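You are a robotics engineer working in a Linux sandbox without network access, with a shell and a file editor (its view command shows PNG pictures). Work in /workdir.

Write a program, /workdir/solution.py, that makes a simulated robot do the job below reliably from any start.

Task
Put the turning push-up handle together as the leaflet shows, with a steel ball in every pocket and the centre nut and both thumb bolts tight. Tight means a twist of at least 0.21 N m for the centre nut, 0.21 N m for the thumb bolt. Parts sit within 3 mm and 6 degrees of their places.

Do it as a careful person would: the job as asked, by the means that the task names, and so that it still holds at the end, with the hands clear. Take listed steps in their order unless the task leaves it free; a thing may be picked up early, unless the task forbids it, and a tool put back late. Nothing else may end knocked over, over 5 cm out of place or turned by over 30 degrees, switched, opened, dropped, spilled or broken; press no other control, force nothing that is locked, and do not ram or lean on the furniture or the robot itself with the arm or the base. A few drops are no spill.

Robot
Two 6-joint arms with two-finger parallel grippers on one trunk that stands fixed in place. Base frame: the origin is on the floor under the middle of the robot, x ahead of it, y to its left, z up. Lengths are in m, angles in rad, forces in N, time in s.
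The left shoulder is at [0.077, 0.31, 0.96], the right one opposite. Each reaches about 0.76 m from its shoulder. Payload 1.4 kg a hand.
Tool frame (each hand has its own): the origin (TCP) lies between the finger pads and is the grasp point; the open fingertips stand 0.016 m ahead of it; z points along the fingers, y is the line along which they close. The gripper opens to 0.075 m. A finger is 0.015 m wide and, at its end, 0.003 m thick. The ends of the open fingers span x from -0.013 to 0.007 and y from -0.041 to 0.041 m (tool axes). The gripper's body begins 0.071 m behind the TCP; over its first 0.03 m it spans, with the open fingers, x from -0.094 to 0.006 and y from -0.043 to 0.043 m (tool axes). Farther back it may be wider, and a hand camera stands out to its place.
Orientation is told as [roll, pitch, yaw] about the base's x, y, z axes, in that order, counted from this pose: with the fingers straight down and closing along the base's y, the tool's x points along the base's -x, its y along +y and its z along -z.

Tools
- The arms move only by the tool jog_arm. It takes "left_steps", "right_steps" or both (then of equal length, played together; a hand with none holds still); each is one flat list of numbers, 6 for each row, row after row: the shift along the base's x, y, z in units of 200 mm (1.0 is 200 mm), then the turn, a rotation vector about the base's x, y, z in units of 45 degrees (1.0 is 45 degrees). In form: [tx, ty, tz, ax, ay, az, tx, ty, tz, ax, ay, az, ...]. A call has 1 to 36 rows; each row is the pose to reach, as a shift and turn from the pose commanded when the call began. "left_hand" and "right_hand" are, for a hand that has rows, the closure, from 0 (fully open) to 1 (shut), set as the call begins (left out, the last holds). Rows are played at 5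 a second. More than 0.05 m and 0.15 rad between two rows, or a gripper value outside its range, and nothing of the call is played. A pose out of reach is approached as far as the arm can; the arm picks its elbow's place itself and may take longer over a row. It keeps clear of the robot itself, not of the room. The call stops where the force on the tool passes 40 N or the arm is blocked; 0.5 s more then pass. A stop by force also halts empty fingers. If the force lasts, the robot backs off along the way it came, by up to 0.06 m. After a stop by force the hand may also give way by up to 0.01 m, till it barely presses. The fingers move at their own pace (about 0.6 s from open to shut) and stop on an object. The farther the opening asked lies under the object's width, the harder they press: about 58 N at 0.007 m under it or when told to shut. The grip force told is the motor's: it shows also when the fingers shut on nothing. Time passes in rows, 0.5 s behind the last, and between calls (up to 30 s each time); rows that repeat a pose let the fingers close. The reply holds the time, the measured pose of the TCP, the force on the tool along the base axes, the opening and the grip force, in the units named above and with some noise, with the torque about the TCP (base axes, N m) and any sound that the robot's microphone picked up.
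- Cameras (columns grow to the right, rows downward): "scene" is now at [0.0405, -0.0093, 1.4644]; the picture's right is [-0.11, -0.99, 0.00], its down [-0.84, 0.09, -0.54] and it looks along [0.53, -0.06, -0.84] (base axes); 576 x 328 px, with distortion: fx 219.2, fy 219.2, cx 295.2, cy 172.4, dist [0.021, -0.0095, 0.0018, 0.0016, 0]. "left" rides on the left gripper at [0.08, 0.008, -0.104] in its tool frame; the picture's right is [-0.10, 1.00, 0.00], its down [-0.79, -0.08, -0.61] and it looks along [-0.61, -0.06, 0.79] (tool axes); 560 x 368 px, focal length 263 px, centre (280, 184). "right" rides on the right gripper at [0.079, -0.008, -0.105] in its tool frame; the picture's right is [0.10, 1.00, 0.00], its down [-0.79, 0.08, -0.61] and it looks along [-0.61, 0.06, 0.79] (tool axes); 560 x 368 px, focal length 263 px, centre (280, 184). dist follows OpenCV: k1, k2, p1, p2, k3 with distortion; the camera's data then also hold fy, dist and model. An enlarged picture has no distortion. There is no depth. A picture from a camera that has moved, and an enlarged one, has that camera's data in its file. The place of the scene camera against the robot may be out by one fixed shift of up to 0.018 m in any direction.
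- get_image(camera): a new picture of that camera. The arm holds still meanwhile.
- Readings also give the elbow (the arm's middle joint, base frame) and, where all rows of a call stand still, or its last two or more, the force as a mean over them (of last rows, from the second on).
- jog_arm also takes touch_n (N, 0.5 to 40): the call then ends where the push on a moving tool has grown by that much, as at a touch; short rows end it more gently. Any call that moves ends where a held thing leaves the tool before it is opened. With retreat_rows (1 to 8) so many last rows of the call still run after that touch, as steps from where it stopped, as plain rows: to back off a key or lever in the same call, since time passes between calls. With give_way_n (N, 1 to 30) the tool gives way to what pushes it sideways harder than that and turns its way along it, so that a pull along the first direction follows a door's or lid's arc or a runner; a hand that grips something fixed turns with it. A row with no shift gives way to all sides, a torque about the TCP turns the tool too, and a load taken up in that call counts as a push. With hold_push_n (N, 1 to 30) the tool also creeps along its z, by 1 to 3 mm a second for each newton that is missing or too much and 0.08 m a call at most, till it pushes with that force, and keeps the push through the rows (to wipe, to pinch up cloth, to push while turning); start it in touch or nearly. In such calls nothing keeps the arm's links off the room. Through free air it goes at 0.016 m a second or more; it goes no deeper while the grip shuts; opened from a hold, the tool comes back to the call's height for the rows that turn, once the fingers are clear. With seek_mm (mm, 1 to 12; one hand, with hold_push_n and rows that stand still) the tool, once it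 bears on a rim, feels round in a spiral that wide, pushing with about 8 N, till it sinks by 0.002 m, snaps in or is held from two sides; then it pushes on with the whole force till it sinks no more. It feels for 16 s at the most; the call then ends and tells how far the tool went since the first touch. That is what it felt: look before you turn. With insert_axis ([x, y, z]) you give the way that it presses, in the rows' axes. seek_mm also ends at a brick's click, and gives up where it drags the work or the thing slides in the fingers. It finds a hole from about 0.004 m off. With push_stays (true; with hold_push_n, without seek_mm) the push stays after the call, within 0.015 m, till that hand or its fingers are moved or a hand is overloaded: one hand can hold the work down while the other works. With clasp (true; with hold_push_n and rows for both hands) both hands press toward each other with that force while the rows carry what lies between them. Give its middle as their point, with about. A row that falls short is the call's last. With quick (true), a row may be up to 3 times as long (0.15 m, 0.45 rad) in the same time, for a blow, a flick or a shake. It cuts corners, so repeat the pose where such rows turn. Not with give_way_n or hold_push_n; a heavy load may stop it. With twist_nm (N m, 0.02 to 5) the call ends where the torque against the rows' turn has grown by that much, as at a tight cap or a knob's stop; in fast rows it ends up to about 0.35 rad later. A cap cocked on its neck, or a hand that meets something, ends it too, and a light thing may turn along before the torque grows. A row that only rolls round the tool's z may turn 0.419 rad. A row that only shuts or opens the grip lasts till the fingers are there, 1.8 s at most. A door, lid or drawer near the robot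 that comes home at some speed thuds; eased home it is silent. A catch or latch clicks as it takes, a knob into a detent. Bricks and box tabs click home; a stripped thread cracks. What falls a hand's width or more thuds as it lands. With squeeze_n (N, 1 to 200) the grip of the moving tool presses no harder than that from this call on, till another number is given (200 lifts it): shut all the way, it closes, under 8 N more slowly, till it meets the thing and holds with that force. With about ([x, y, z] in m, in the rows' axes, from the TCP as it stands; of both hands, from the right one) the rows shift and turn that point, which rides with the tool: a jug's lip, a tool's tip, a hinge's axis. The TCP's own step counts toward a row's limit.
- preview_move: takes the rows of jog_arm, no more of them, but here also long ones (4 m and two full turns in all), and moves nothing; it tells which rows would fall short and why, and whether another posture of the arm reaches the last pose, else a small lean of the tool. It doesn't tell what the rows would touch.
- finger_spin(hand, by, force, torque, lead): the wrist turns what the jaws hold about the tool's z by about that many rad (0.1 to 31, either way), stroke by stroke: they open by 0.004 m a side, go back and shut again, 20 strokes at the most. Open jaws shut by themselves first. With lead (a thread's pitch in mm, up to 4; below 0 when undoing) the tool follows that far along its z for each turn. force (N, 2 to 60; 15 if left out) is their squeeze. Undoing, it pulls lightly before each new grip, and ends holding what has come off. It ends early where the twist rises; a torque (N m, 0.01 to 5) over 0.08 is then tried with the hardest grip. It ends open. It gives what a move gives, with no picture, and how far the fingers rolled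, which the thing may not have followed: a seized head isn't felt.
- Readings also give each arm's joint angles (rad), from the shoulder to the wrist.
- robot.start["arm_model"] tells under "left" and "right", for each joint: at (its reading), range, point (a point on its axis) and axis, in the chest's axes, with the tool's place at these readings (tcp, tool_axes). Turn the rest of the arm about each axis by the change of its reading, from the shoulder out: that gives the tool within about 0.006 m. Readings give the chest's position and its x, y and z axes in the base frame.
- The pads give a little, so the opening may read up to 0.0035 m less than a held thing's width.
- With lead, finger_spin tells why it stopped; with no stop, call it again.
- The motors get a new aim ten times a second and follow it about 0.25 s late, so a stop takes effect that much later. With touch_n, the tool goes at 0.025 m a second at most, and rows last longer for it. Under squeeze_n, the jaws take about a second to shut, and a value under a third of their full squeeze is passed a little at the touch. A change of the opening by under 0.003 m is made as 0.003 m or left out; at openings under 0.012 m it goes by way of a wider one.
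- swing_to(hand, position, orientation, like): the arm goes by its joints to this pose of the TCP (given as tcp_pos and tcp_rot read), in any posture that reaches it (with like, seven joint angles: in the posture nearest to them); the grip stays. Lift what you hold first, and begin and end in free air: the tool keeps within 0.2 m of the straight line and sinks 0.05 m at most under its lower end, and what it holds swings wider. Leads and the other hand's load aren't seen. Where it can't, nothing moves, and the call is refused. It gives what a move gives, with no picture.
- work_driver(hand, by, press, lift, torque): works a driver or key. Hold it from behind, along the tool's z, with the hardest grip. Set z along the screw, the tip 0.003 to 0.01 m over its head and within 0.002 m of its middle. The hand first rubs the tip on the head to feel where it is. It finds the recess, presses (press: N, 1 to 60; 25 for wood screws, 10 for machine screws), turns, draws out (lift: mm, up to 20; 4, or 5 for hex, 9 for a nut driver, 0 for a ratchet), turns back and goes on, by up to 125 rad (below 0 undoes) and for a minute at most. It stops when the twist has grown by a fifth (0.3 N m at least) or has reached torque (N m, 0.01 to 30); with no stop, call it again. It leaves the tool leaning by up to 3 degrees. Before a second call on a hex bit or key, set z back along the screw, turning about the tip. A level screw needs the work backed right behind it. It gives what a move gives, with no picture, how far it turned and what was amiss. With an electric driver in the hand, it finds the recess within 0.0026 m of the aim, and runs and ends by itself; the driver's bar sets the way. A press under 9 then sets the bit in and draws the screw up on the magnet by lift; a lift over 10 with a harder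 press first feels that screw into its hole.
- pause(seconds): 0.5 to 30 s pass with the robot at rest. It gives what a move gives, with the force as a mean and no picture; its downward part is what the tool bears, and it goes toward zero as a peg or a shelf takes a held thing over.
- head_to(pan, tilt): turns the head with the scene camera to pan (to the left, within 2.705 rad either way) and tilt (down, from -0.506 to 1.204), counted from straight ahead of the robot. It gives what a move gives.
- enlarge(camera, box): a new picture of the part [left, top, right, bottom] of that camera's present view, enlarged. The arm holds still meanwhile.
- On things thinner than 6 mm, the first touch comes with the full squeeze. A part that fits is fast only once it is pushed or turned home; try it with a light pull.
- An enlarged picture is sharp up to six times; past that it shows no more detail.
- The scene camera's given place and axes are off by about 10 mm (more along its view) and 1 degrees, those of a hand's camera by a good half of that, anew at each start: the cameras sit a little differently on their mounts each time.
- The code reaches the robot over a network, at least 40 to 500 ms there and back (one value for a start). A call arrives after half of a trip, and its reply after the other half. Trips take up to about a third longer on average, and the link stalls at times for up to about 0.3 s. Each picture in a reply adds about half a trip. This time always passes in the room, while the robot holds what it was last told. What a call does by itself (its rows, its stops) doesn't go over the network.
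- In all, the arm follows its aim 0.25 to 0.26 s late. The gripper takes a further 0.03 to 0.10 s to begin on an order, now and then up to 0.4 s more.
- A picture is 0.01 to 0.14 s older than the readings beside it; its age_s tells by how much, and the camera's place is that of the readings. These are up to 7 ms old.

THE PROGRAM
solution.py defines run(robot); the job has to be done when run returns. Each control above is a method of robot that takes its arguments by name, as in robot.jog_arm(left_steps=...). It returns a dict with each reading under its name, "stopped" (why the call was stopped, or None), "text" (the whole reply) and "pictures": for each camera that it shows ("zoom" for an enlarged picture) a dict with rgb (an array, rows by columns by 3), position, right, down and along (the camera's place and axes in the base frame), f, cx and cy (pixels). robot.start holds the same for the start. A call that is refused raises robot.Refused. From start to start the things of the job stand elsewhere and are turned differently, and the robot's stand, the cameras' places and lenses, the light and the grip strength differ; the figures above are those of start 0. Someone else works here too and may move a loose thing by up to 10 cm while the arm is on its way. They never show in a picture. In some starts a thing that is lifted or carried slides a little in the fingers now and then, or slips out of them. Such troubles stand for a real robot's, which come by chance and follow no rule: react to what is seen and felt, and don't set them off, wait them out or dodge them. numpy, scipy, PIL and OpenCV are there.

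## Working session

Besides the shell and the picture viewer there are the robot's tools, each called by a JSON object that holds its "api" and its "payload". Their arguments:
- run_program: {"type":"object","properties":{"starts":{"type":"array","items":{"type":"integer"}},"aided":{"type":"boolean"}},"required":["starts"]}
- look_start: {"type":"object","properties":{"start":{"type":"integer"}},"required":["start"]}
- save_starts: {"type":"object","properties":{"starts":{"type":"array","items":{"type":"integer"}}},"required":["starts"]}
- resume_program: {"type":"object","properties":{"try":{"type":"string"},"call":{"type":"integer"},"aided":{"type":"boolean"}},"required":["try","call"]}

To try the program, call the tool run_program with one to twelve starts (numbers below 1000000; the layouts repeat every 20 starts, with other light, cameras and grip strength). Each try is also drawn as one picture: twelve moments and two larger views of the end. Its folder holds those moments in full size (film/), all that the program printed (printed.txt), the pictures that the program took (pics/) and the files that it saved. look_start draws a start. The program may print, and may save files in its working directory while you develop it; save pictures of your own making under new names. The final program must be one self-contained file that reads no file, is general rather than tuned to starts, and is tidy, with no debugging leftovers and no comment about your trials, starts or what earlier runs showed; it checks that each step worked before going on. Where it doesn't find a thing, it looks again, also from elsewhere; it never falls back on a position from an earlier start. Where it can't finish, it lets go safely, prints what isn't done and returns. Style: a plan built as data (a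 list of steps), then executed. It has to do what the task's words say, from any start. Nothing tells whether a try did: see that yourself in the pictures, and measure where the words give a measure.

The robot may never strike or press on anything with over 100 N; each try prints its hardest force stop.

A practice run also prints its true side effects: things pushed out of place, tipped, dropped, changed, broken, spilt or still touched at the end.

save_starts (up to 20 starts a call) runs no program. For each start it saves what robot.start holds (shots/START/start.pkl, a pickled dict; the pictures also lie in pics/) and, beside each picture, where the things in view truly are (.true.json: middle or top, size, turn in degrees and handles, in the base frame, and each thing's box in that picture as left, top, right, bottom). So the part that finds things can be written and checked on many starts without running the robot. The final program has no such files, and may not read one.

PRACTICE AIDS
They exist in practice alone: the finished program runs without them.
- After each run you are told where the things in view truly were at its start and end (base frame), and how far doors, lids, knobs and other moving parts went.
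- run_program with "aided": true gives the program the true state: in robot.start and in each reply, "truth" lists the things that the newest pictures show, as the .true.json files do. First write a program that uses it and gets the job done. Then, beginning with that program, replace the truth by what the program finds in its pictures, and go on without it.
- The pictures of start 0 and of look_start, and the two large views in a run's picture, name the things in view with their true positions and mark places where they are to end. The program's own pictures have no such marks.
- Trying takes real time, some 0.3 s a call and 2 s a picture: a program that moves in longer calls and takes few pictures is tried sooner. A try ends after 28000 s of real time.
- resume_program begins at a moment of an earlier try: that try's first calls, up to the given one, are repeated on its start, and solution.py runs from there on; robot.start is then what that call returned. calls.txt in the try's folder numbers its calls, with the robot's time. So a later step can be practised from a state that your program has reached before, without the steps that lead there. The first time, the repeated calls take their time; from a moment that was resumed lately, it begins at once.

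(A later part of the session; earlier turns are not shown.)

```bash
cd /workdir; cat src/a_geometry.py src/b_shapes.py src/c_parts.py
```

```text
"""Assembles the turning push-up handle: balls, bush, disc, nut, uprights, bar, bolts.

Parts are found with the head camera and measured by fitting edge models to the hand
cameras' pictures. The arms are calibrated on the handle's base at the start. The job
itself is the list PLAN at the end of this file.
"""
import itertools
from dataclasses import dataclass, field

import cv2
import numpy as np
from scipy import ndimage
from scipy.optimize import least_squares
from scipy.spatial import ConvexHull
from scipy.spatial.transform import Rotation

# ---------------------------------------------------------------- geometry

EX, EY, EZ = np.eye(3)
DEG = np.pi / 180
TABLE_Z = 0.74


class Trouble(Exception):
    """A step did not work."""


def unit(v):
    return v / (np.linalg.norm(v, axis=-1, keepdims=True) + 1e-12)


def norm(v):
    return float(np.linalg.norm(v))


def rot(v):
    """Rotation matrix of a rotation vector."""
    return cv2.Rodrigues(np.asarray(v, float))[0]


def rotvec(R):
    return Rotation.from_matrix(R).as_rotvec()


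def rx(a):
    return rot((a, 0, 0))


def ry(a):
    return rot((0, a, 0))


def rz(a):
    return rot((0, 0, a))


def pose(R=None, p=(0, 0, 0)):
    T = np.eye(4)
    if R is not None:
        T[:3, :3] = R
    T[:3, 3] = p
    return T


def inv(T):
    return pose(T[:3, :3].T, -T[:3, :3].T @ T[:3, 3])


def apply(T, P):
    return np.asarray(P, float) @ T[:3, :3].T + T[:3, 3]


def shifted(T, d):
    return pose(T[:3, :3], T[:3, 3] + d)


def turned(T, w, pivot):
    """T turned by the rotation vector w about a point."""
    R = rot(w)
    return pose(R @ T[:3, :3], pivot + R @ (T[:3, 3] - pivot))


def swing(a, b):
    """Shortest rotation vector that takes direction a to direction b."""
    axis = np.cross(a, b)
    return unit(axis) * np.arctan2(norm(axis), a @ b)


def offset(A, B):
    """Shift and turn that take pose A to pose B."""
    return np.r_[B[:3, 3] - A[:3, 3], rotvec(B[:3, :3] @ A[:3, :3].T)]


def moved(T, x):
    return pose(rot(x[3:]) @ T[:3, :3], T[:3, 3] + x[:3])


def heading(v):
    return float(np.arctan2(v[1], v[0]))


def wrap(a, period=2 * np.pi):
    return (a + period / 2) % period - period / 2


def tilt(T):
    return float(np.arccos(np.clip(T[2, 2], -1, 1)))


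def standing(xy, yaw=0.0, z=TABLE_Z):
    return pose(rz(yaw), (xy[0], xy[1], z))


# ---------------------------------------------------------------- arm kinematics

SIDE = {"left": 1, "right": -1}
DOWN = np.diag([-1.0, 1.0, -1.0])
UPPER_ARM, FOREARM, WRIST = 0.264, (0.245, 0.06), 0.074
HAND = np.array([-0.044, 0, -0.1663])
JOINT_LOW = np.array([-2.5, -1.536, -1.536, -3.107, -1.536, -2.059])
JOINT_HIGH = np.array([2.5, 2.059, 1.483, -0.035, 1.536, 2.059])


def shoulder(hand):
    return np.array([0.06, 0.3 * SIDE[hand], 0.96])


def links(hand, q):
    """Elbow, wrist pitch joint, wrist centre and tool pose at the joint angles q."""
    R = rz(q[0])
    p = shoulder(hand) + 0.02 * R[:, 0]
    points = []
    for angle, link in zip(q[1:4], ((0, 0, UPPER_ARM), (FOREARM[0], 0, FOREARM[1]), (0, 0, -WRIST))):
        R = R @ ry(angle)
        p = p + R @ link
        points.append(p)
    R = R @ rx(q[4]) @ rz(q[5])
    return np.array(points), pose(R @ DOWN, p + R @ HAND)


def forward(hand, q):
    return links(hand, q)[1]


def inverse(hand, T, stretch=False):
    """Joint angles for one tool pose or a stack of them; out of reach NaN, or the arm stretched toward it."""
    R = T[..., :3, :3] @ DOWN
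    w = T[..., :3, 3] - R @ HAND - shoulder(hand)
    pan = np.arctan2(w[..., 1], w[..., 0])
    c, s = np.cos(pan)[..., None], np.sin(pan)[..., None]
    ahead, across = c * R[..., 0, :] + s * R[..., 1, :], c * R[..., 1, :] - s * R[..., 0, :]
    pitch = np.arctan2(ahead[..., 2], R[..., 2, 2])
    x = np.hypot(w[..., 0], w[..., 1]) - 0.02 + WRIST * np.sin(pitch)
    z = w[..., 2] + WRIST * np.cos(pitch)
    fore = np.hypot(*FOREARM)
    cos_bend = (x * x + z * z - UPPER_ARM ** 2 - fore ** 2) / (2 * UPPER_ARM * fore)
    bend = np.where((abs(cos_bend) <= 1) | stretch, np.arccos(np.clip(cos_bend, -1, 1)), np.nan)
    lift = np.arctan2(x, z) - np.arctan2(fore * np.sin(bend), UPPER_ARM + fore * np.cos(bend))
    elbow = bend - np.arctan2(*FOREARM)
    return np.stack([pan, lift, elbow, pitch - lift - elbow, np.arcsin(np.clip(-across[..., 2], -1, 1)),
                     np.arctan2(across[..., 0], across[..., 1])], -1)


def slack(q):
    """How far the joints are from their ends and the elbow from being straight (rad)."""
    room = np.minimum(q - JOINT_LOW, JOINT_HIGH - q).min(-1)
    return np.nan_to_num(np.minimum(room, 0.5 * (q[..., 2] + np.arctan2(*FOREARM))), nan=-1.0)
# ---------------------------------------------------------------- edge models

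GRAIN = 0.0004


class Shape:
    """A part's edges, for fitting to pictures, and its solids, for what they hide."""

    def __init__(self):
        self.edges = np.zeros((0, 13))  # point, tangent, two face normals, outline-only flag
        self.flanks = []                # surfaces of revolution: frame, heights, radii
        self.tubes = []                 # x, y, inner and outer radius, bottom, top
        self.hulls = []                 # convex solids as half-spaces
        self.sphere = None

    def edge(self, P, tangent, n1, n2, outline_only=False):
        columns = [np.broadcast_to(c, P.shape) for c in (P, tangent, n1, n2)]
        self.edges = np.vstack([self.edges, np.c_[np.hstack(columns), np.full(len(P), outline_only)]])
        return self

    def line(self, a, b, n1=(0, 0, 0), n2=(0, 0, 0), outline_only=False):
        a, b = np.array(a, float), np.array(b, float)
        count = max(3, int(norm(b - a) / GRAIN))
        P = a + np.outer((np.arange(count) + 0.5) / count, b - a)
        return self.edge(P, unit(b - a), n1, n2, outline_only)

    def circle(self, x, y, z, r, face=1, wall=1, outline_only=False):
        """Rim between a flat face (up 1, down -1) and a wall (outer 1, inner -1)."""
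        a = np.linspace(0, 2 * np.pi, int(2 * np.pi * r / GRAIN), endpoint=False)
        out = np.c_[np.cos(a), np.sin(a), 0 * a]
        return self.edge((x, y, z) + r * out, np.cross(EZ, out), face * EZ, wall * out, outline_only)

    def flank(self, z, r, frame=np.eye(4)):
        heights = np.arange(z[0] + GRAIN, z[-1], GRAIN)
        self.flanks.append((frame, heights, np.interp(heights, z, r)))
        return self

    def tube(self, inner, outer, z0, z1, x=0.0, y=0.0, rims=True):
        self.tubes.append((x, y, inner, outer, z0, z1))
        if z1 - z0 > 0.0048:
            self.flank((z0 + 0.0005, z1 - 0.0005), (outer, outer), pose(p=(x, y, 0)))
        if rims:
            self.circle(x, y, z1, outer).circle(x, y, z0, outer, -1)
            if inner:
                self.circle(x, y, z1, inner, 1, -1).circle(x, y, z0, inner, -1, -1)
        return self

    def hull(self, points):
        self.hulls.append(np.unique(ConvexHull(points).equations.round(7), axis=0))
        return self

    def box(self, low, high):
        span = np.array([low, high], float)
        for i, j, k in ((0, 1, 2), (1, 2, 0), (2, 0, 1)):
            for s, t in itertools.product((0, 1), repeat=2):
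                a = np.zeros(3)
                a[i], a[j], a[k] = span[0, i], span[s, j], span[t, k]
                self.line(a, a + np.eye(3)[i] * (span[1, i] - span[0, i]),
                          np.eye(3)[j] * (2 * s - 1), np.eye(3)[k] * (2 * t - 1))
        return self.hull(list(itertools.product(*span.T)))

    def star(self, radius, lobe, z0, z1):
        """Six-lobed knob with a lobe along x."""
        def outline(count):
            a = np.linspace(0, 2 * np.pi, count, endpoint=False)
            P = (radius + lobe * np.cos(6 * a))[:, None] * np.c_[np.cos(a), np.sin(a), 0 * a]
            return P, unit(np.roll(P, -1, 0) - np.roll(P, 1, 0))
        P, along = outline(216)
        self.edge(P + z1 * EZ, along, EZ, np.cross(along, EZ))
        self.edge(P + z0 * EZ, along, -EZ, np.cross(along, EZ))
        P, _ = outline(72)
        faces = np.cross(unit(np.roll(P, -1, 0) - P), EZ)
        for i in np.flatnonzero((np.arange(72) + 2) % 12 < 5):
            self.line(P[i] + (z0 + 0.001) * EZ, P[i] + (z1 - 0.001) * EZ, faces[i - 1], faces[i], True)
        self.tubes.append((0, 0, 0, radius - lobe, z0, z1))
        return self

    def outline(self, eye, spacing):
        """Points and tangents of the edges turned to an eye, about `spacing` apart."""
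        stride = max(1, int(round(spacing / GRAIN)))
        E = self.edges[::stride]
        sight = eye - E[:, :3]
        front1, front2 = (sight * E[:, 6:9]).sum(1) >= 0, (sight * E[:, 9:12]).sum(1) >= 0
        E = E[np.where(E[:, 12] > 0, front1 != front2, front1 | front2)]
        points, tangents = [E[:, :3]], [E[:, 3:6]]
        for frame, z, r in self.flanks:
            e = apply(inv(frame), eye)
            slope, z, r = np.gradient(r, z)[::stride], z[::stride], r[::stride]
            cosine = (r + slope * (e[2] - z)) / max(np.hypot(e[0], e[1]), 1e-6)
            slope, z, r, cosine = (v[abs(cosine) < 0.98] for v in (slope, z, r, cosine))
            for side in (1, -1):
                a = heading(e) + side * np.arccos(cosine)
                points.append(apply(frame, np.c_[r * np.cos(a), r * np.sin(a), z]))
                tangents.append(np.c_[slope * np.cos(a), slope * np.sin(a), 1 + 0 * a] @ frame[:3, :3].T)
        if self.sphere:
            sight, share = unit(eye), self.sphere / norm(eye)
            a = np.linspace(0, 2 * np.pi, max(24, 126 // stride), endpoint=False)
            out = np.c_[np.cos(a), np.sin(a), 0 * a] @ rot(swing(EZ, sight)).T
            points.append(self.sphere * (share * sight + np.sqrt(max(1 - share ** 2, 0)) * out))
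            tangents.append(np.cross(sight, out))
        return np.vstack(points), np.vstack(tangents)

    def hides(self, eye, P, skin=0.0002):
        """Which of the points lie behind this part, seen from the eye."""
        reach = np.linalg.norm(P - eye, axis=1)
        D = (P - eye) / reach[:, None] + 1e-9
        hidden = np.zeros(len(P), bool)
        flat = D[:, 0] ** 2 + D[:, 1] ** 2
        for x, y, inner, outer, z0, z1 in self.tubes:
            ox, oy = eye[0] - x, eye[1] - y
            t0, t1 = (z0 + skin - eye[2]) / D[:, 2], (z1 - skin - eye[2]) / D[:, 2]
            mid = -(ox * D[:, 0] + oy * D[:, 1]) / flat
            half = np.sqrt(np.maximum(mid * mid - (ox * ox + oy * oy - (outer - skin) ** 2) / flat, 0))
            near = np.maximum(np.maximum(np.minimum(t0, t1), mid - half), 0)
            far = np.minimum(np.minimum(np.maximum(t0, t1), mid + half), reach)
            through = far > near
            if inner:
                widest = np.maximum(*(np.hypot(ox + t * D[:, 0], oy + t * D[:, 1]) for t in (near, far)))
                through &= widest > inner + skin
            hidden |= through
        for planes in self.hulls:
            rate = D @ planes[:, :3].T + 1e-12
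            t = -(planes[:, :3] @ eye + planes[:, 3] + skin) / rate
            near, far = np.where(rate < 0, t, 0).max(1), np.where(rate > 0, t, 9).min(1)
            hidden |= np.maximum(near, 0) < np.minimum(far, reach)
        if self.sphere:
            t = np.clip(-D @ eye, 0, reach)
            hidden |= np.linalg.norm(eye + t[:, None] * D, axis=1) < self.sphere - skin
        return hidden
# ---------------------------------------------------------------- the parts

POCKETS = [0.052 * rz(k * np.pi / 3)[:, 0] for k in range(6)]
PLATE_TOP, STUD_STEP, STUD_TOP = 0.012, 0.038, 0.054
BALL_RADIUS = 0.008
SOCKET_X, SOCKET_FLOOR, SOCKET_TOP = 0.055, 0.017, 0.0255
SHOULDER, SPIGOT_TOP = 0.055, 0.061
BAR_HALF = 0.0077
BOLT_SHANK, BOLT_LENGTH = 0.0753, 0.091
ALONG_X = pose(ry(np.pi / 2))


@dataclass(eq=False)
class Kind:
    name: str
    shape: Shape
    solids: list        # frame, half sizes and whether it is a cylinder along z
    height: float       # of its middle over its origin
    radius: float       # of a sphere round it
    fold: int           # its symmetry about z, 0 for a round part
    clear: float = 0.5  # the share of its edges that a true fit finds


def cylinder(r, z0, z1, x=0.0, y=0.0, frame=np.eye(4)):
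    return frame @ pose(p=(x, y, (z0 + z1) / 2)), np.array([r, r, (z1 - z0) / 2]), True


def brick(low, high):
    return pose(p=np.add(low, high) / 2), np.subtract(high, low) / 2, False


def base_kind():
    shape = Shape().tube(0, 0.0797, 0.0023, 0.011)
    for x, y, _ in POCKETS:
        shape.tube(0.0085, 0.0123, PLATE_TOP, 0.0166, x, y)
    shape.tube(0, 0.0059, PLATE_TOP, STUD_STEP, rims=False).circle(0, 0, STUD_STEP, 0.0059)
    shape.tube(0, 0.004, STUD_STEP, STUD_TOP, rims=False).circle(0, 0, STUD_TOP, 0.003)
    solids = [cylinder(0.08, 0, PLATE_TOP), cylinder(0.006, 0, STUD_TOP)]
    return Kind("base", shape, solids + [cylinder(0.0123, 0, 0.0166, x, y) for x, y, _ in POCKETS], 0.012, 0.082, 6)


def ball_kind():
    shape = Shape()
    shape.sphere = 0.0079
    return Kind("ball", shape, [cylinder(BALL_RADIUS, -BALL_RADIUS, BALL_RADIUS)], 0, 0.008, 0, 0.35)


def disc_kind():
    shape, solids = Shape().tube(0.01055, 0.074, 0, 0.008), [cylinder(0.074, 0, 0.008)]
    for x in (SOCKET_X, -SOCKET_X):
        shape.tube(0, 0.0159, 0.008, SOCKET_FLOOR, x, rims=False)
        shape.tube(0.0116, 0.0159, SOCKET_FLOOR, SOCKET_TOP, x, rims=False)
        shape.circle(x, 0, SOCKET_TOP, 0.0159).circle(x, 0, SOCKET_TOP, 0.0116, 1, -1).circle(x, 0, 0.008, 0.0159, -1)
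        shape.circle(x, 0, SOCKET_FLOOR, 0.0032, 1, -1).circle(x, 0, SOCKET_FLOOR, 0.0116, -1, -1)
        solids.append(cylinder(0.016, 0, SOCKET_TOP, x))
    return Kind("disc", shape, solids, 0.01, 0.076, 2, 0.4)


def bar_kind():
    x = np.linspace(-0.0402, 0.0402, 21)
    r = 0.0148 + 0.0013 * np.cos(x / 0.0402 * np.pi / 2)
    shape, solids = Shape().flank(x[1:-1], r[1:-1], ALONG_X), [cylinder(0.0163, -0.04, 0.04, frame=ALONG_X)]
    shape.hull([rx(a) @ (u, v, 0) for u, v in zip(x[::5], r[::5]) for a in np.arange(16) * np.pi / 8])
    for side in (1, -1):
        ends = sorted((side * 0.0402, side * 0.0698))
        low, high = (ends[0], -0.0129, -BAR_HALF), (ends[1], 0.0129, BAR_HALF)
        shape.box(low, high)
        for face in (1, -1):
            shape.circle(side * SOCKET_X, 0, face * BAR_HALF, 0.0068, face, 0.0)
        solids.append(brick(low, high))
    return Kind("bar", shape, solids, 0, 0.072, 2)


def bolt_kind():
    shape = Shape().star(0.01375, 0.0008, 0.0794, BOLT_LENGTH).tube(0, 0.0103, BOLT_SHANK, 0.0794)
    shape.tube(0, 0.0028, 0.002, BOLT_SHANK, rims=False).circle(0, 0, 0.0004, 0.0015, -1)
    solids = [cylinder(0.003, 0, BOLT_SHANK), cylinder(0.0145, 0.079, BOLT_LENGTH), cylinder(0.0103, 0.075, 0.08)]
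    return Kind("bolt", shape, solids, BOLT_LENGTH / 2, 0.049, 6, 0.45)


def fixture_kind(name, boxes, rings=()):
    shape = Shape()
    for low, high in boxes:
        shape.box(low, high)
    for x, y in rings:
        shape.tube(0.0083, 0.011, 0.008, 0.011, x, y)
    solids = [brick(*box) for box in boxes] + [cylinder(0.011, 0, 0.011, x, y) for x, y in rings]
    return Kind(name, shape, solids, boxes[-1][1][2] / 2, norm(boxes[0][1]), 2, 0.4)


BASE, BALL, DISC, BAR, BOLT = base_kind(), ball_kind(), disc_kind(), bar_kind(), bolt_kind()
BUSH = Kind("bush", Shape().tube(0.0065, 0.0099, 0, 0.026), [cylinder(0.01, 0, 0.026)], 0.013, 0.017, 0, 0.6)
NUT = Kind("nut", Shape().star(0.01468, 0.0009, 0.0058, 0.0166).circle(0, 0, 0.0166, 0.004, 1, -1),
           [cylinder(0.0155, 0, 0.0166)], 0.0083, 0.018, 6)
UPRIGHT = Kind("upright", Shape().tube(0, 0.0108, 0, SHOULDER).tube(0.00365, 0.0061, SHOULDER, SPIGOT_TOP),
               [cylinder(0.011, 0, SHOULDER), cylinder(0.006, 0, SPIGOT_TOP)], 0.0305, 0.033, 0, 0.4)
TRAY_RINGS = list(itertools.product((-0.036, 0, 0.036), (-0.02, 0.02)))
TRAY = fixture_kind("tray", [((-0.057, -0.041, 0), (0.057, 0.041, 0.008))], TRAY_RINGS)
REST = fixture_kind("rest", [((-0.075, -0.02, 0), (0.075, 0.02, 0.003)),
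                             ((-0.072, -0.016, 0.003), (-0.044, 0.016, 0.014)),
                             ((0.044, -0.016, 0.003), (0.072, 0.016, 0.014))])
BLOCK = fixture_kind("block", [((-0.06, -0.018, 0), (0.06, 0.018, 0.045))])


@dataclass(eq=False)
class Thing:
    kind: Kind
    pose: np.ndarray
    seat: str = None    # its place in the handle, once it is there

    @property
    def middle(self):
        return apply(self.pose, self.kind.height * EZ)

    def solids(self):
        return [(self.pose @ frame, half, is_round) for frame, half, is_round in self.kind.solids]


def distance_to(solids, P):
    """Signed distance of points from the nearest of the solids."""
    flat = P.reshape(-1, 3).astype(np.float32)
    best = np.full(len(flat), 1.0, np.float32)
    low, high = flat.min(0), flat.max(0)
    for T, half, is_round in solids:
        if norm(np.clip(T[:3, 3], low, high) - T[:3, 3]) > norm(half) + 0.12:
            continue
        Q = abs((flat - T[:3, 3].astype(np.float32)) @ T[:3, :3].astype(np.float32))
        a, b, c = (Q[:, k] - np.float32(half[k]) for k in range(3))
        if is_round:
            a, b = np.hypot(Q[:, 0], Q[:, 1]) - np.float32(half[0]), np.float32(-1)
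        outside = np.sqrt(np.maximum(a, 0) ** 2 + np.maximum(b, 0) ** 2 + np.maximum(c, 0) ** 2)
        np.minimum(best, outside + np.minimum(np.maximum(np.maximum(a, b), c), 0), out=best)
    return best.reshape(P.shape[:-1])


# ---------------------------------------------------------------- the gripper

FULL_GAP = 0.075
FINGER_FRONT = 0.0066
FINGER = np.array([(0.016, -0.005, 0.003), (0.008, -0.012, 0.0042), (0.0, -0.0195, 0.0057),    # z, back edge's x
                   (-0.01, -0.028, 0.0075), (-0.021, -0.038, 0.012), (-0.0325, -0.049, 0.017),  # and thickness
                   (-0.045, -0.07, 0.022), (-0.058, -0.094, 0.026)])


def finger_points(gap, side):
    return np.array([(x, side * (gap / 2 + y), z) for z, back, thick in FINGER
                     for x in np.linspace(back, FINGER_FRONT, 3 if z > -0.03 else 5) for y in (0, thick)])


def finger_shape(gap):
    """The fingers' solids, and those of their edges that the hand's camera sees sharply."""
    lines = [((0.0067, 0.00303, 0.0145), (0.0067, 0.00707, -0.008)),
             ((0.00693, 0.00866, -0.014), (0.00693, 0.01668, -0.033)),
             ((-0.0053, -0.00008, 0.0155), (-0.02961, 0.00065, -0.0115)),
             ((0.0056, -0.00008, 0.016), (-0.0038, -0.00008, 0.016)),
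             ((0.0066, 0, 0.016), (0.0066, 0.0018, 0.016))]
    edges, solids = Shape(), Shape()
    for side in (1, -1):
        for line in lines:
            edges.line(*(np.array(line) + (0, gap / 2, 0)) * (1, side, 1))
        points = finger_points(gap, side)
        solids.hull(points[points[:, 2] > -0.015]).hull(points[points[:, 2] < -0.005])
    return edges, solids


def hand_spheres(gap):
    """Centres (tool frame) and radii that cover the fingers, the gripper's body and its camera."""
    fingers = np.vstack([finger_points(gap, side) for side in (1, -1)])
    body = [(x, y, z, 0.02) for x in (-0.076, -0.044, -0.012) for y in (-0.03, 0, 0.03) for z in (-0.088, -0.12)]
    camera = [(0.082, 0, -0.113, 0.026), (0.055, 0, -0.125, 0.02), (0.025, 0, -0.13, 0.02)]
    return np.vstack([np.c_[fingers, np.zeros(len(fingers))], body, camera, [(-0.044, 0, -0.155, 0.05)]])
```

```bash
cd /workdir; cat src/d_fit.py src/e_arm.py
```

```text
# ---------------------------------------------------------------- pictures and model fitting

class View:
    """One picture with its camera's pose and the things known to stand in its way."""

    def __init__(self, picture, camera=None, screens=()):
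        self.rgb = np.ascontiguousarray(picture["rgb"][..., :3])
        self.f, self.centre = picture["f"], np.array([picture["cx"], picture["cy"]]) - 0.5
        self.size = np.array(self.rgb.shape[1::-1])
        U, _, V = np.linalg.svd(np.c_[picture["right"], picture["down"], picture["along"]])
        self.told = pose(U @ V, picture["position"])
        self.camera = self.told if camera is None else camera
        self.screens = list(screens)
        self.tones = cv2.GaussianBlur(np.log(self.rgb.astype(np.float32) + 20), (0, 0), 0.8)
        self._slopes = None

    def pixels(self, P):
        Q = apply(inv(self.camera), P)
        return self.f * Q[..., :2] / np.maximum(Q[..., 2:], 1e-3) + self.centre

    def rays(self, uv):
        xy = (np.asarray(uv, float) - self.centre) / self.f
        return unit(np.concatenate([xy, np.ones_like(xy[..., :1])], -1)) @ self.camera[:3, :3].T

    def on_level(self, uv, z):
        rays, eye = self.rays(uv), self.camera[:3, 3]
        return eye + rays * (z - eye[2]) / np.minimum(rays[..., 2:], -1e-3)

    def scale(self, point):
        """Pixels to the metre at a point."""
        return self.f / norm(point - self.camera[:3, 3])

    def shows(self, P, screens=(), border=4):
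        uv = self.pixels(P)
        shown = ((uv > border) & (uv < self.size - 1 - border)).all(1)
        for shape, T in self.screens + list(screens):
            if shown.any():
                local = inv(T)
                shown[shown] = ~shape.hides(apply(local, self.camera[:3, 3]), apply(local, P[shown]), -0.0006)
        return shown

    def trace(self, shape, T, screens=(), spacing=5):
        """Points, pixels and pixel normals of the edges that a part at T should show."""
        eye = apply(inv(T), self.camera[:3, 3])
        P, along = shape.outline(eye, spacing / self.scale(T[:3, 3]))
        free = ~shape.hides(eye, P)
        P, along = apply(T, P[free]), along[free] @ T[:3, :3].T
        shown = self.shows(P, screens)
        P, uv = P[shown], self.pixels(P[shown])
        along = unit(self.pixels(P + 1e-4 * along[shown]) - uv)
        return P, uv, np.c_[along[:, 1], -along[:, 0]]

    def colours(self, uv, image=None):
        uv = np.asarray(uv, np.float32)
        return cv2.remap(self.tones if image is None else image, uv[..., 0], uv[..., 1],
                         cv2.INTER_LINEAR, borderMode=cv2.BORDER_REPLICATE)

    def find_edges(self, uv, normal, spread):
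        """Distance along each normal to the likeliest edge, and how clear that edge is."""
        reach = int(min(3 * spread + 2, 40))
        steps, along = np.arange(-reach - 1, reach + 2), np.c_[-normal[:, 1], normal[:, 0]]
        line = sum(self.colours((uv + t * along)[:, None] + steps[:, None] * normal[:, None])
                   for t in (-1.5, 0, 1.5))
        slope = np.linalg.norm(line[:, 2:] - line[:, :-2], axis=2) / 6
        inner = slope[:, 1:-1]
        peaks = np.where((inner >= slope[:, 2:]) & (inner > slope[:, :-2]), inner, 0)
        best = (peaks / (peaks + 0.06) * np.exp(-0.5 * (steps[2:-2] / (1.5 * spread)) ** 2)).argmax(1)
        rows = np.arange(len(uv))
        a, b, c = (slope[rows, best + k] for k in range(3))
        distance = steps[2:-2][best] + np.clip(0.5 * (a - c) / np.minimum(a - 2 * b + c, -1e-6), -0.5, 0.5)
        return distance, np.where(peaks[rows, best] > 0, b * b / (b * b + 0.025 ** 2), 0)

    def slopes(self):
        """Edge strength in eight directions."""
        if self._slopes is None:
            gx, gy = (cv2.Sobel(self.tones, cv2.CV_32F, k, 1 - k, scale=1 / 8) for k in (1, 0))
            xx, xy, yy = (gx * gx).sum(2), (gx * gy).sum(2), (gy * gy).sum(2)
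            strength = [np.sqrt(np.maximum(c * c * xx + 2 * c * s * xy + s * s * yy, 0))
                        for c, s in ((float(np.cos(a)), float(np.sin(a))) for a in np.arange(8) * np.pi / 8)]
            clear = [np.maximum(strength[k] - strength[k - 4], 0) for k in range(8)]
            self._slopes = [cv2.GaussianBlur(g / (g + 0.04), (0, 0), 1.5) for g in clear]
        return self._slopes

    def best_shift(self, uv, normal, reach):
        """The shift in the picture that lays these edges best on the picture's, and its score."""
        bins = np.round(np.arctan2(normal[:, 1], normal[:, 0]) / (np.pi / 8)).astype(int) % 8
        padded = [cv2.copyMakeBorder(g, reach, reach, reach, reach, cv2.BORDER_CONSTANT) for g in self.slopes()]
        score = np.zeros((2 * reach + 1,) * 2, np.float32)
        for (x, y), k in zip(np.round(uv).astype(int), bins):
            score += padded[k][y:y + 2 * reach + 1, x:x + 2 * reach + 1]
        y, x = np.unravel_index(score.argmax(), score.shape)
        return np.array([x - reach, y - reach]), float(score.max()) / max(len(uv), 1)


@dataclass
class Fit:
    pose: np.ndarray
    quality: float                  # share of the expected edges that were found in place
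    count: int                      # edge points that were expected
    weight: np.ndarray = None       # information about the shift and turn


def belief(shift, turn, axes=np.eye(3)):
    """Information matrix from the spreads of a shift and a turn along given axes."""
    A = np.kron(np.eye(2), axes)
    spreads = np.r_[np.broadcast_to(shift, 3), np.broadcast_to(turn, 3)]
    return A @ np.diag(spreads ** -2.0) @ A.T


def fit(views, shape, T, prior, anchor=None, screens=(), spreads=(6, 4, 3, 2, 1.5, 1, 1)):
    """Moves a part's pose till its edges lie on the pictures', held to `anchor` by `prior`."""
    anchor = T if anchor is None else anchor
    shapes = shape if isinstance(shape, list) else [shape] * len(views)
    for spread in spreads:
        rates, distances, weights = [], [], []
        for view, model in zip(views, shapes):
            P, uv, normal = view.trace(model, T, screens)
            if len(P):
                distance, weight = view.find_edges(uv, normal, spread)
                rate = np.stack([((view.pixels(P + 1e-5 * e) - uv) * normal).sum(1) for e in np.eye(3)], 1) / 1e-5
                rates.append(np.c_[rate, np.cross(P - T[:3, 3], rate)])
                distances.append(distance)
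                weights.append(weight)
        if sum(map(len, rates)) < 8:
            return Fit(T, 0.0, 0, np.zeros((6, 6)))
        J, distance, weight = np.vstack(rates), np.concatenate(distances), np.concatenate(weights)
        x, pull = np.zeros(6), prior @ offset(T, anchor)
        for _ in range(4):
            trust = weight / (1 + ((distance - J @ x) / spread) ** 2) ** 2 / (4 * spread ** 2)
            H = J.T @ (J * trust[:, None])
            x = np.linalg.solve(H + prior, J.T @ (trust * distance) + pull)
        T = moved(T, x)
    found = weight * (abs(distance - J @ x) < 1.5)
    return Fit(T, float(found.mean()), len(found), H)


def slide(view, shape, T, reach, screens=(), level=True):
    """Shifts a part by up to `reach`, on its level or across the view, to where its edges show."""
    P, uv, normal = view.trace(shape, T, screens)
    if len(P) < 8:
        return T, 0.0
    middle = P.mean(0)
    shift, score = view.best_shift(uv, normal, int(np.clip(reach * view.scale(middle), 2, 150)))
    uv, eye = view.pixels(middle) + shift, view.camera[:3, 3]
    place = view.on_level(uv, middle[2]) if level else eye + view.rays(uv) * norm(middle - eye)
    return shifted(T, place - middle), score
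# ---------------------------------------------------------------- one arm

ROW_SHIFT, ROW_TURN = 0.2, np.pi / 4
STIFFNESS = 340.0
JOINT_STIFFNESS = np.array([80.0, 80.0, 80.0, 10.0, 10.0, 10.0])
ERROR_SPREADS = np.r_[np.array([0.5, 0.7, 0.7, 1.8, 2.0, 2.0]) * DEG, [0.006] * 3, 0.5 * DEG, 0.7 * DEG, 0.01 * DEG,
                      [0.007] * 3, [0.5 * DEG] * 3]


def spaced(A, B, step=0.03, turn=0.12):
    """Poses along the straight way from A to B, without A."""
    x = offset(A, B)
    count = int(max(1, np.ceil(norm(x[:3]) / step), np.ceil(norm(x[3:]) / turn)))
    return [moved(A, x * (k + 1) / count) for k in range(count)]


class Arm:
    """Moves one hand and takes its pictures, all in true poses, with the arm's errors allowed for."""

    def __init__(self, robot, hand):
        self.robot, self.hand = robot, hand
        self.load, self.grip = None, None
        self.note(robot.start)
        self.aim = self.read
        first = View(robot.start["pictures"][hand])
        self.told_mount, self.f, self.frame = inv(self.read) @ first.told, first.f, first.size
        self.assume(np.zeros(18))

    def note(self, reply):
        R = Rotation.from_euler("xyz", reply[f"{self.hand}_tcp_rot"]).as_matrix()
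        self.read = pose(R @ DOWN, reply[f"{self.hand}_tcp_pos"])
        self.gap = reply[f"{self.hand}_finger_gap"]
        self.force = np.array(reply[f"{self.hand}_ft_force"])
        self.torque = np.array(reply[f"{self.hand}_ft_torque"])

    def assume(self, errors):
        """Takes these errors as true: joint zeros, then shift and turn of the shoulder and of the camera."""
        self.errors = errors
        self.stand = shifted(turned(np.eye(4), errors[9:12], shoulder(self.hand)), errors[6:9])
        self.mount = moved(self.told_mount, errors[12:])

    def at(self, q):
        """The tool's true pose at the joint readings q."""
        return self.stand @ forward(self.hand, q + self.errors[:6])

    def joints(self, T, stretch=False):
        """The joint readings at which the tool truly has the pose (or poses) T."""
        return inverse(self.hand, inv(self.stand) @ T, stretch) - self.errors[:6]

    def true(self, read):
        return self.at(inverse(self.hand, read, True))

    @property
    def tool(self):
        return self.true(self.read)

    @property
    def goal(self):
        return self.true(self.aim)

    @property
    def held(self):
        return self.tool @ self.grip

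    def play(self, joints, **options):
        """Runs through rows of joint readings; returns why the robot stopped, if it did."""
        return self.play_poses([forward(self.hand, q) for q in joints], **options)

    def play_poses(self, poses, **options):
        for first in range(0, len(poses), 36):
            rows = poses[first:first + 36]
            steps = [offset(self.aim, T) / np.repeat((ROW_SHIFT, ROW_TURN), 3) for T in rows]
            reply = self.robot.jog_arm(**{f"{self.hand}_steps": np.ravel(steps).round(6).tolist()}, **options)
            self.note(reply)
            self.text = reply["text"]
            if "is now the measured one" in reply["text"]:
                self.aim = self.read
            elif reply["stopped"]:
                way = [T for A, B in zip([self.aim] + rows, rows) for T in [A] + spaced(A, B, 0.0005, 0.005)]
                self.aim = min(way, key=lambda T: norm(offset(T, self.read) * (1, 1, 1, 0.1, 0.1, 0.1)))
            elif "hold_push_n" in options:
                axis = np.array(options.get("insert_axis", self.read[:3, 2]))
                depth = axis @ (self.read - rows[-1])[:3, 3] - axis @ self.force / STIFFNESS
                self.aim = shifted(rows[-1], depth * axis)
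            else:
                self.aim = rows[-1]
            if reply["stopped"]:
                return reply["stopped"]
        return None

    def follow(self, poses, **options):
        return self.play(self.joints(np.array(poses), True), **options)

    def line(self, T, step=0.02, **options):
        return self.follow(spaced(self.goal, T, step), **options)

    def sweep(self, waypoints, step=0.035):
        """Moves by the joints through the waypoints, easing in and out."""
        points, rows = [inverse(self.hand, self.aim, True)] + list(waypoints), []
            way = [forward(self.hand, q) for q in np.linspace(a, b, 13)]
            pace = np.max([(norm(x[:3]) / step, norm(x[3:]) / 0.125) for x in map(offset, way, way[1:])])
            count = max(1, int(np.ceil(12 * pace)))
            shares = np.cumsum(np.r_[0.4, np.ones(count), 0.4])
            rows += [a + (b - a) * share / shares[-1] for share in shares]
        return self.play(rows)

    def open_to(self, gap, rows=1, **options):
        return self.follow([self.goal] * rows, **{f"{self.hand}_hand": float(np.clip(1 - gap / FULL_GAP, 0, 1))},
                           **options)

    def glide(self, T, step=0.0012, **options):
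        """Moves slowly by what the tool lacks of the pose T, which takes up the lag of the joints."""
        return self.follow(spaced(self.goal, moved(self.goal, offset(self.tool, T)), step, 0.03), **options)

    def come_to(self, T, back=EZ, stops=(0.008, 0.003, 0.0), tolerance=0.001):
        """Comes to a pose from behind it without ever backing up, which the joints' friction would spoil."""
        for distance in stops:
            if (self.tool - T)[:3, 3] @ back > distance + 0.001:
                self.glide(shifted(T, distance * back))
        for _ in range(3):
            miss = (self.tool - T)[:3, 3]
            along = miss @ back
            if along < tolerance and norm(miss - along * back) < tolerance:
                break
            self.glide(shifted(T, min(along, 0) * back))

    def lag(self):
        """How far the joints trail what they were told."""
        return inverse(self.hand, self.aim, True) - inverse(self.hand, self.read, True)

    def bearing(self, T, force, point, twist=0.0):
        """Joint aims with which the tool, held up at the pose T, presses with a force at a point."""
        q = self.joints(T, True)
        rates = np.array([offset(self.at(q), self.at(q + 1e-5 * e)) for e in np.eye(6)]) / 1e-5
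        return q + rates @ np.r_[force, np.cross(point - T[:3, 3], force) + twist * EZ] / JOINT_STIFFNESS

    def let_up(self, height, back=EZ):
        """Takes the push off and draws back into free air, where the commanded pose is found anew."""
        start = self.read[:3, 3]
        lacking = height + (self.read - self.aim)[:3, 3] @ back + 0.003
        for _ in range(4):
            self.play_poses(spaced(self.aim, shifted(self.aim, lacking * back), 0.012))
            lacking = height - (self.read[:3, 3] - start) @ back
            if lacking < min(0.004, height / 2):
                break
            lacking += max(self.force @ back, 0) / STIFFNESS
        self.aim = shifted(self.read, 0.003 * EZ)

    def view(self, point, span):
        """An enlarged picture that shows `span` to all sides of a point."""
        Q = apply(inv(self.tool @ self.mount), point)
        zoom = np.clip(self.frame[1] / 2 * Q[2] / (self.f * span), 1.0, 6.0)
        size = self.frame / zoom
        corner = np.clip(self.f * Q[:2] / Q[2] + (self.frame - size) / 2, 0, self.frame - size)
        reply = self.robot.enlarge(camera=self.hand, box=np.r_[corner, corner + size].round(2).tolist())
        view = View(reply["pictures"]["zoom"])
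        self.read = view.read = view.told @ inv(self.told_mount)
        view.tool = self.tool
        view.camera, view.screens = view.tool @ self.mount, [(finger_shape(self.gap)[1], view.tool)]
        return view
```

```bash
cd /workdir; cat src/f_room.py src/g_calibrate.py src/h_grasp.py
```

```text
# ---------------------------------------------------------------- keeping clear

CARRY_HEIGHT = 0.86


def tool_turn(yaw, pitch=0.0, lean=0.0):
    """Fingers down, pitched toward the camera's side, leaned about the tool's x and turned about the vertical."""
    return rz(yaw) @ ry(-pitch) @ rx(lean) @ DOWN


def stack(turns, place, tool_point=(0, 0, 0)):
    """Tool poses with these orientations that put a point of the tool at a place."""
    T = np.tile(np.eye(4), (len(turns), 1, 1))
    T[:, :3, :3] = turns
    T[:, :3, 3] = place - T[:, :3, :3] @ np.asarray(tool_point, float)
    return T


def all_shifted(T, d):
    T = T.copy()
    T[..., :3, 3] += d
    return T


def skin(kind):
    """Points on a part's surface."""
    points = []
    for frame, half, is_round in kind.solids:
        count = 16 if half[0] > 0.03 else 6
        ring = [rz(a)[:2, 0] for a in np.arange(count) * 2 * np.pi / count] if is_round else \
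            list(itertools.product((-1, 1), repeat=2))
        heights = np.linspace(-1, 1, 2 + int(half[2] / 0.012))
        points += [apply(frame, half * (x, y, z)) for x, y in ring for z in heights]
    return np.array(points)


LOOKING_TURNS = np.array([tool_turn(yaw * DEG, pitch * DEG, lean * DEG) for yaw in range(-180, 180, 20)
                          for pitch in (-30, -15, 0, 15, 30) for lean in (-30, -15, 0, 15, 30)])


class Room:
    """What stands where, and ways for the arms between it."""

    def __init__(self):
        self.things, self.furniture = [], []
        self.chance = np.random.default_rng(0)

    def solids(self, ignore=()):
        return self.furniture + [s for t in self.things if t not in ignore and t.pose is not None for s in t.solids()]

    def screens(self, ignore=()):
        return [(t.kind.shape, t.pose) for t in self.things if t not in ignore and t.pose is not None]

    def clearance(self, arm, tools, gap, ignore=(), load=None, grip=None, floor=TABLE_Z):
        """For each tool pose, how far the fingers and the load stay from other things; the rest of the hand
        and the wrist count as a little larger than they are."""
        spheres = hand_spheres(gap)
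        spheres[:, 3] += 0.006 * (spheres[:, 3] > 0)
        if load is not None:
            points = apply(grip, skin(load.kind))
            spheres = np.vstack([spheres, np.c_[points, np.zeros(len(points))]])
        P = np.einsum("nij,kj->nki", tools[:, :3, :3], spheres[:, :3]) + tools[:, None, :3, 3]
        q = arm.joints(tools, True)
        pitch = q[:, 1:4].sum(1)
        wrist = P[:, len(hand_spheres(gap)) - 1] + 0.085 * np.c_[np.sin(pitch) * np.cos(q[:, 0]),
                                                                 np.sin(pitch) * np.sin(q[:, 0]), np.cos(pitch)]
        P, radii = np.concatenate([P, wrist[:, None]], 1), np.r_[spheres[:, 3], 0.07]
        gaps = np.minimum(distance_to(self.solids(tuple(ignore) + (load,)), P), P[..., 2] - floor)
        return (gaps - radii).min(1)

    def route(self, arm, end, margin=0.025):
        """Joint waypoints from where the arm is to the joint readings `end`, clear of everything."""
        start = inverse(arm.hand, arm.aim, True)
        ends = [arm.at(start), arm.at(end)]
        at_ends = self.clearance(arm, np.array(ends), arm.gap, load=arm.load, grip=arm.grip)

        def worst(points):
            lack = -1.0
                count = norm(arm.at(a)[:3, 3] - arm.at(b)[:3, 3]) / 0.012 + abs(a - b).max() / 0.12
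                tools = np.array([arm.at(q) for q in np.linspace(a, b, int(np.clip(count, 3, 70)))])
                needed = np.min([gap - 0.002 + 0.2 * np.linalg.norm(tools[:, :3, 3] - T[:3, 3], axis=1)
                                 for gap, T in zip(at_ends, ends)], 0)
                gaps = self.clearance(arm, tools, arm.gap, load=arm.load, grip=arm.grip)
                lack = max(lack, (np.minimum(needed, margin) - gaps).max())
            return lack

        def raised(q, rise):
            for back in (0, 0.3, 0.7, 1.2):
                T = arm.at(q)
                inward = unit((shoulder(arm.hand) - T[:3, 3]) * (1, 1, 0))
                up = arm.joints(shifted(T, rise * (EZ + back * inward)))
                if slack(up) > 0.01:
                    return up
            return q - (0, 2 * rise, 0, 0, 0, 0)

        routes = [[start, end]] + [[start, raised(start, rise), raised(end, rise), end] for rise in (0.04, 0.08, 0.13)]
        for points in routes:
            if worst(points) <= 0:
                return points[1:]
        for _ in range(30):
            rise = self.chance.uniform(0.03, 0.15)
            middle = arm.joints(pose(tool_turn(*self.chance.normal(0, (0.6, 0.2, 0.2))), np.r_[
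                shoulder(arm.hand)[:2] + self.chance.uniform((0.18, -0.25), (0.38, 0.25)), 0.93 + rise]))
            points = [start, raised(start, rise), middle, raised(end, rise), end]
            if slack(middle) > 0.05 and worst(points) <= 0:
                return points[1:]
        lack, best = min((worst(points), k) for k, points in enumerate(routes))
        if lack > 0.6 * margin:
            raise Trouble(f"the {arm.hand} arm has no free way")
        return routes[best][1:]

    def travel(self, arm, T):
        stopped = arm.sweep(self.route(arm, arm.joints(T, True)), 0.025 if arm.load else 0.04)
        if stopped:
            raise Trouble(f"the {arm.hand} arm was stopped on its way ({stopped})")

    def vantages(self, arm, point, ahead, margin=0.02):
        """Free tool poses from which the hand's camera sees a point, `ahead` of the fingers."""
        tools = stack(LOOKING_TURNS, point, (0, 0, ahead))
        tools = tools[slack(arm.joints(tools)) > 0.1]
        if len(tools):
            tools = tools[self.clearance(arm, tools, arm.gap, load=arm.load, grip=arm.grip) > margin]
        return tools
# ---------------------------------------------------------------- calibration

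WIDE = (12, 9, 6, 4, 3, 2, 1.5, 1, 1)


def root(weight, floor):
    """Square root of an information matrix, after a floor is put under its spreads."""
    spread = np.linalg.inv(weight + belief(0.05, 0.5)) + np.linalg.inv(floor)
    return np.linalg.cholesky(np.linalg.inv(spread)).T


class Calibration:
    """Finds an arm's errors from the sight of its own fingers and of things that rest on the table."""

    def __init__(self, arm):
        self.arm, self.sightings, self.fingers = arm, [], None

    def add(self, view, found, thing):
        self.sightings.append((inverse(self.arm.hand, view.read, True), inv(view.camera) @ found.pose,
                               root(found.weight, belief(0.0007, 0.15 * DEG)), thing))

    def solve(self, fixed=()):
        """Fits the errors, with the places of the things seen; a sighting that doesn't agree counts little."""
        arm = self.arm
        things = list(dict.fromkeys(sighting[3] for sighting in self.sightings))
        firmness = np.concatenate([[1 / (0.0003 if thing in fixed else 0.02)] * 2 + [2.0] for thing in things])

        def place(x, thing):
            dx, dy, turn = x[18:].reshape(-1, 3)[things.index(thing)]
            return moved(thing.pose, np.array([dx, dy, 0, 0, 0, turn]))

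        def misses(x):
            arm.assume(x[:18])
            out = [x[:18] / ERROR_SPREADS, x[18:] * firmness]
            for q, seen, weight, thing in self.sightings:
                miss = weight @ offset(place(x, thing), arm.at(q) @ arm.mount @ seen)
                out.append(miss / (1 + miss @ miss / 25) ** 0.25)
            if self.fingers:
                seen, weight = self.fingers
                out.append(weight @ offset(np.eye(4), arm.mount @ seen))
            return np.concatenate(out)

        result = least_squares(misses, np.r_[arm.errors, np.zeros(len(firmness))], x_scale=0.01, max_nfev=12)
        arm.assume(result.x[:18])
        for thing, T in [(thing, place(result.x, thing)) for thing in things]:
            thing.pose = T
        return float(np.sqrt(np.mean(result.fun ** 2)))

    def see_fingers(self):
        """Finds where the camera sits, from the fingers at two openings."""
        arm, views, shapes = self.arm, [], []
        for gap in (0.04, FULL_GAP):
            arm.open_to(gap, 4)
            view = arm.view(apply(arm.tool, (0, 0, 0.005)), 0.042)
            view.camera, view.screens = arm.mount, []
            views.append(view)
            shapes.append(finger_shape(arm.gap)[0])
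        prior, fits = belief(0.008, 0.25 * DEG), []
        for depth in (-0.012, -0.006, 0, 0.006, 0.012):
            T = pose(p=depth * arm.mount[:3, 2])
            for view, shape in zip(views, shapes):
                start = slide(view, shape, T, 0.018, level=False)[0]
                fits.append(fit(views, shapes, start, prior, np.eye(4), spreads=WIDE[2:]))
        best = max(fits, key=lambda found: found.quality)
        if best.quality > 0.55:
            self.fingers = inv(arm.mount) @ best.pose, root(best.weight, belief(0.0002, 0.3 * DEG))
        return best


def search(view, thing, reach, prior, screens=(), turns=(0.0,), level=True):
    """The best fit of a thing that may be up to `reach` from where it is believed to be."""
    shape, starts = thing.kind.shape, []
    for turn in turns:
        starts.append(slide(view, shape, thing.pose @ pose(rz(turn)), reach, screens, level))
    starts = [T for T, _ in sorted(starts, key=lambda start: -start[1])[:2]]
    fits = [fit([view], shape, T, prior, screens=screens, spreads=spreads) for T in starts for spreads in (WIDE, WIDE[3:])]
    return max(fits, key=lambda found: found.quality)


def calibrate(room, arm, base, fixed, count=7):
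    """Looks at the base from postures that differ as much as can be."""
    calibration, visited = Calibration(arm), []
    for attempt in range(2 * count):
        tools = room.vantages(arm, base.middle, 0.11 if attempt < 2 else 0.085, 0.04 if attempt < 2 else 0.025)
        if not len(tools):
            tools = room.vantages(arm, base.middle, 0.15)
        q = arm.joints(tools)
        if visited:
            apart = np.min([np.linalg.norm((q - seen) * (2, 1, 1, 1, 1.5, 0.8), axis=1) for seen in visited], 0)
            choice = np.argmax(np.minimum(apart, 1.4) - 0.1 * abs(q - visited[-1]).max(1))
        else:
            choice = np.argmin(abs(q[:, 3:]).sum(1))
        visited.append(q[choice])
        room.travel(arm, tools[choice])
        known = len(calibration.sightings)
        view = arm.view(base.middle, (0.13, 0.1, 0.085)[min(known, 2)])
        reach = (0.045, 0.03, 0.015)[min(known, 2)]
        found = sighting(view, base, reach, room.screens([base]))
        print("cal", arm.hand, attempt, round(found.quality, 2), (offset(base.pose, found.pose) * 1000).round(1))
        if found.quality > base.kind.clear:
            calibration.add(view, found, base)
            calibration.solve([base] if fixed else [])
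        if not calibration.fingers and len(calibration.sightings) >= 3:
            print("fingers", calibration.see_fingers().quality)
        if len(calibration.sightings) >= count and calibration.fingers:
            print("rms", calibration.solve([base] if fixed else []), (arm.errors * 1000).round(1))
            return calibration
    raise Trouble(f"the {arm.hand} arm could not be calibrated on the base")


def sighting(view, thing, reach, screens):
    """Fits all six degrees of a large thing's pose, for a camera that may be some degrees out."""
    prior = belief(0.02, 0.1)
    best = search(view, thing, reach, prior, screens, (0.0, -0.08, 0.08), level=False)
    chance = np.random.default_rng(0)
    for _ in range(8):
        if best.quality > 0.75:
            break
        start = moved(best.pose, chance.normal(0, (0.002, 0.002, 0.005, 0.04, 0.04, 0.05)))
        best = max(best, fit([view], thing.kind.shape, start, prior, screens=screens, spreads=WIDE),
                   key=lambda found: found.quality)
    return best
# ---------------------------------------------------------------- choosing grasps

@dataclass(eq=False)
class Grasps:
    tools: np.ndarray       # the tool's poses in the part's frame
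    width: np.ndarray
    cost: np.ndarray

    def __add__(self, other):
        return Grasps(*(np.concatenate(pair) for pair in zip(vars(self).values(), vars(other).values())))

    def only(self, chosen):
        return Grasps(self.tools[chosen], self.width[chosen], self.cost[chosen])


def pinches(kind, point, width, depth, yaws, pitches, leans=(0,), cost=0.0, frame=np.eye(4), easy=0):
    """Grasps with a point of the part `depth` behind the fingertips; angles in degrees, as for tool_turn."""
    angles = np.array(list(itertools.product(yaws, pitches, leans)), float)
    tools = frame @ stack(np.array([tool_turn(*a) for a in angles * DEG]), point, (0.0005, 0, 0.016 - depth))
    spheres = hand_spheres(width + 0.003)
    P = np.einsum("nij,kj->nki", tools[:, :3, :3], spheres[:, :3]) + tools[:, None, :3, 3]
    free = (distance_to(kind.solids, P) - spheres[:, 3]).min(1) > -0.0005
    cost = cost + ((angles[:, 1] - easy) ** 2 + angles[:, 2] ** 2) / 30 ** 2
    return Grasps(tools, np.full(len(tools), width), cost).only(free)


def grasps_for(kind):
    round_about, flats, pitches = range(0, 360, 15), range(0, 360, 60), range(-30, 41, 10)
    if kind is BALL:
        return pinches(kind, (0, 0, 0), 0.016, 0.0045, round_about, pitches, (-15, 0, 15))
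    if kind is BUSH:
        return pinches(kind, (0, 0, 0.017), 0.02, 0.009, round_about, pitches)
    if kind is NUT:
        return pinches(kind, (0, 0, 0.011), 0.0285, 0.006, flats, pitches)
    if kind is UPRIGHT:
        return pinches(kind, (0, 0, 0.042), 0.022, 0.011, round_about, pitches)
    if kind is DISC:
        return (pinches(kind, (SOCKET_X, 0, 0.019), 0.032, 0.007, round_about, pitches)
                + pinches(kind, (-SOCKET_X, 0, 0.019), 0.032, 0.007, round_about, pitches))
    if kind is BAR:
        return pinches(kind, (0, 0, 0), 0.0325, 0.008, (0, 180), pitches, range(0, 360, 10))
    return pinches(kind, (0, 0, 0.085), 0.029, 0.007, round_about, (55, 60, 65), easy=55)


def retreat(tools):
    """The direction in which a hand comes to a grasp and leaves it."""
    return unit(EZ - tools[..., :3, 2])


def strain(arm, tools):
    """A cost for postures near the arm's limits; infinite beyond them."""
    q = arm.joints(tools)
    room = slack(q)
    return np.where(room > 0.07, 25 * np.maximum(0.3 - room, 0) ** 2 + 0.05 * q[..., 5] ** 2, np.inf)


def crowding(gaps, least=0.0):
    return np.where(gaps > least, np.maximum(1 - gaps / 0.006, 0) ** 2, np.inf)


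def pick_costs(room, arm, thing, grasps, spare):
    """What it costs to take a thing by each of the grasps, with the fingers open by `spare` more than needed."""
    tools = thing.pose @ grasps.tools
    cost = grasps.cost + np.maximum(strain(arm, tools), strain(arm, all_shifted(tools, 0.03 * retreat(tools))))
    cost[tools[:, 2, 2] > -0.3] = np.inf
    for width in np.unique(grasps.width):
        chosen = np.flatnonzero(np.isfinite(cost) & (grasps.width == width))
        if len(chosen):
            T = tools[chosen]
            cost[chosen] += crowding(np.min([room.clearance(arm, all_shifted(T, back * retreat(T)), width + spare,
                                                            [thing], floor=TABLE_Z - 0.001)
                                             for back in (0, 0.012, 0.03)], 0))
    return cost


def place_costs(room, arm, thing, tools, width, rise):
    """What it costs to put a thing down with the tool at each of the poses, coming from `rise` above."""
    cost = np.maximum(strain(arm, tools), strain(arm, all_shifted(tools, rise * EZ)))
    chosen = np.flatnonzero(np.isfinite(cost))
    if len(chosen):
        cost[chosen] += crowding(np.min([room.clearance(arm, all_shifted(tools[chosen], up * EZ), width + 0.008,
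                                                        [thing]) for up in (0, rise / 2)], 0), -0.003)
    return cost


def choose(room, arms, thing, grasps, targets, rise, spare=0.014):
    """The cheapest arm, grasp and target that serve both to take a thing and to put it down, or None."""
    options = []
    for arm in arms:
        costs = pick_costs(room, arm, thing, grasps, spare)
        best = np.inf
        for k in np.argsort(costs)[:60]:
            if costs[k] >= best:
                break
            at_target = place_costs(room, arm, thing, targets @ grasps.tools[k], grasps.width[k], rise)
            if costs[k] + at_target.min() < best:
                best = costs[k] + at_target.min()
                options.append((best, arm, grasps.tools[k], grasps.width[k], targets[at_target.argmin()]))
    return min(options, key=lambda option: option[0], default=None)


def spun(T, count=24):
    """The poses of a part that may sit turned any way about its axis."""
    return np.array([T @ pose(rz(2 * np.pi * k / count)) for k in range(count)])
```

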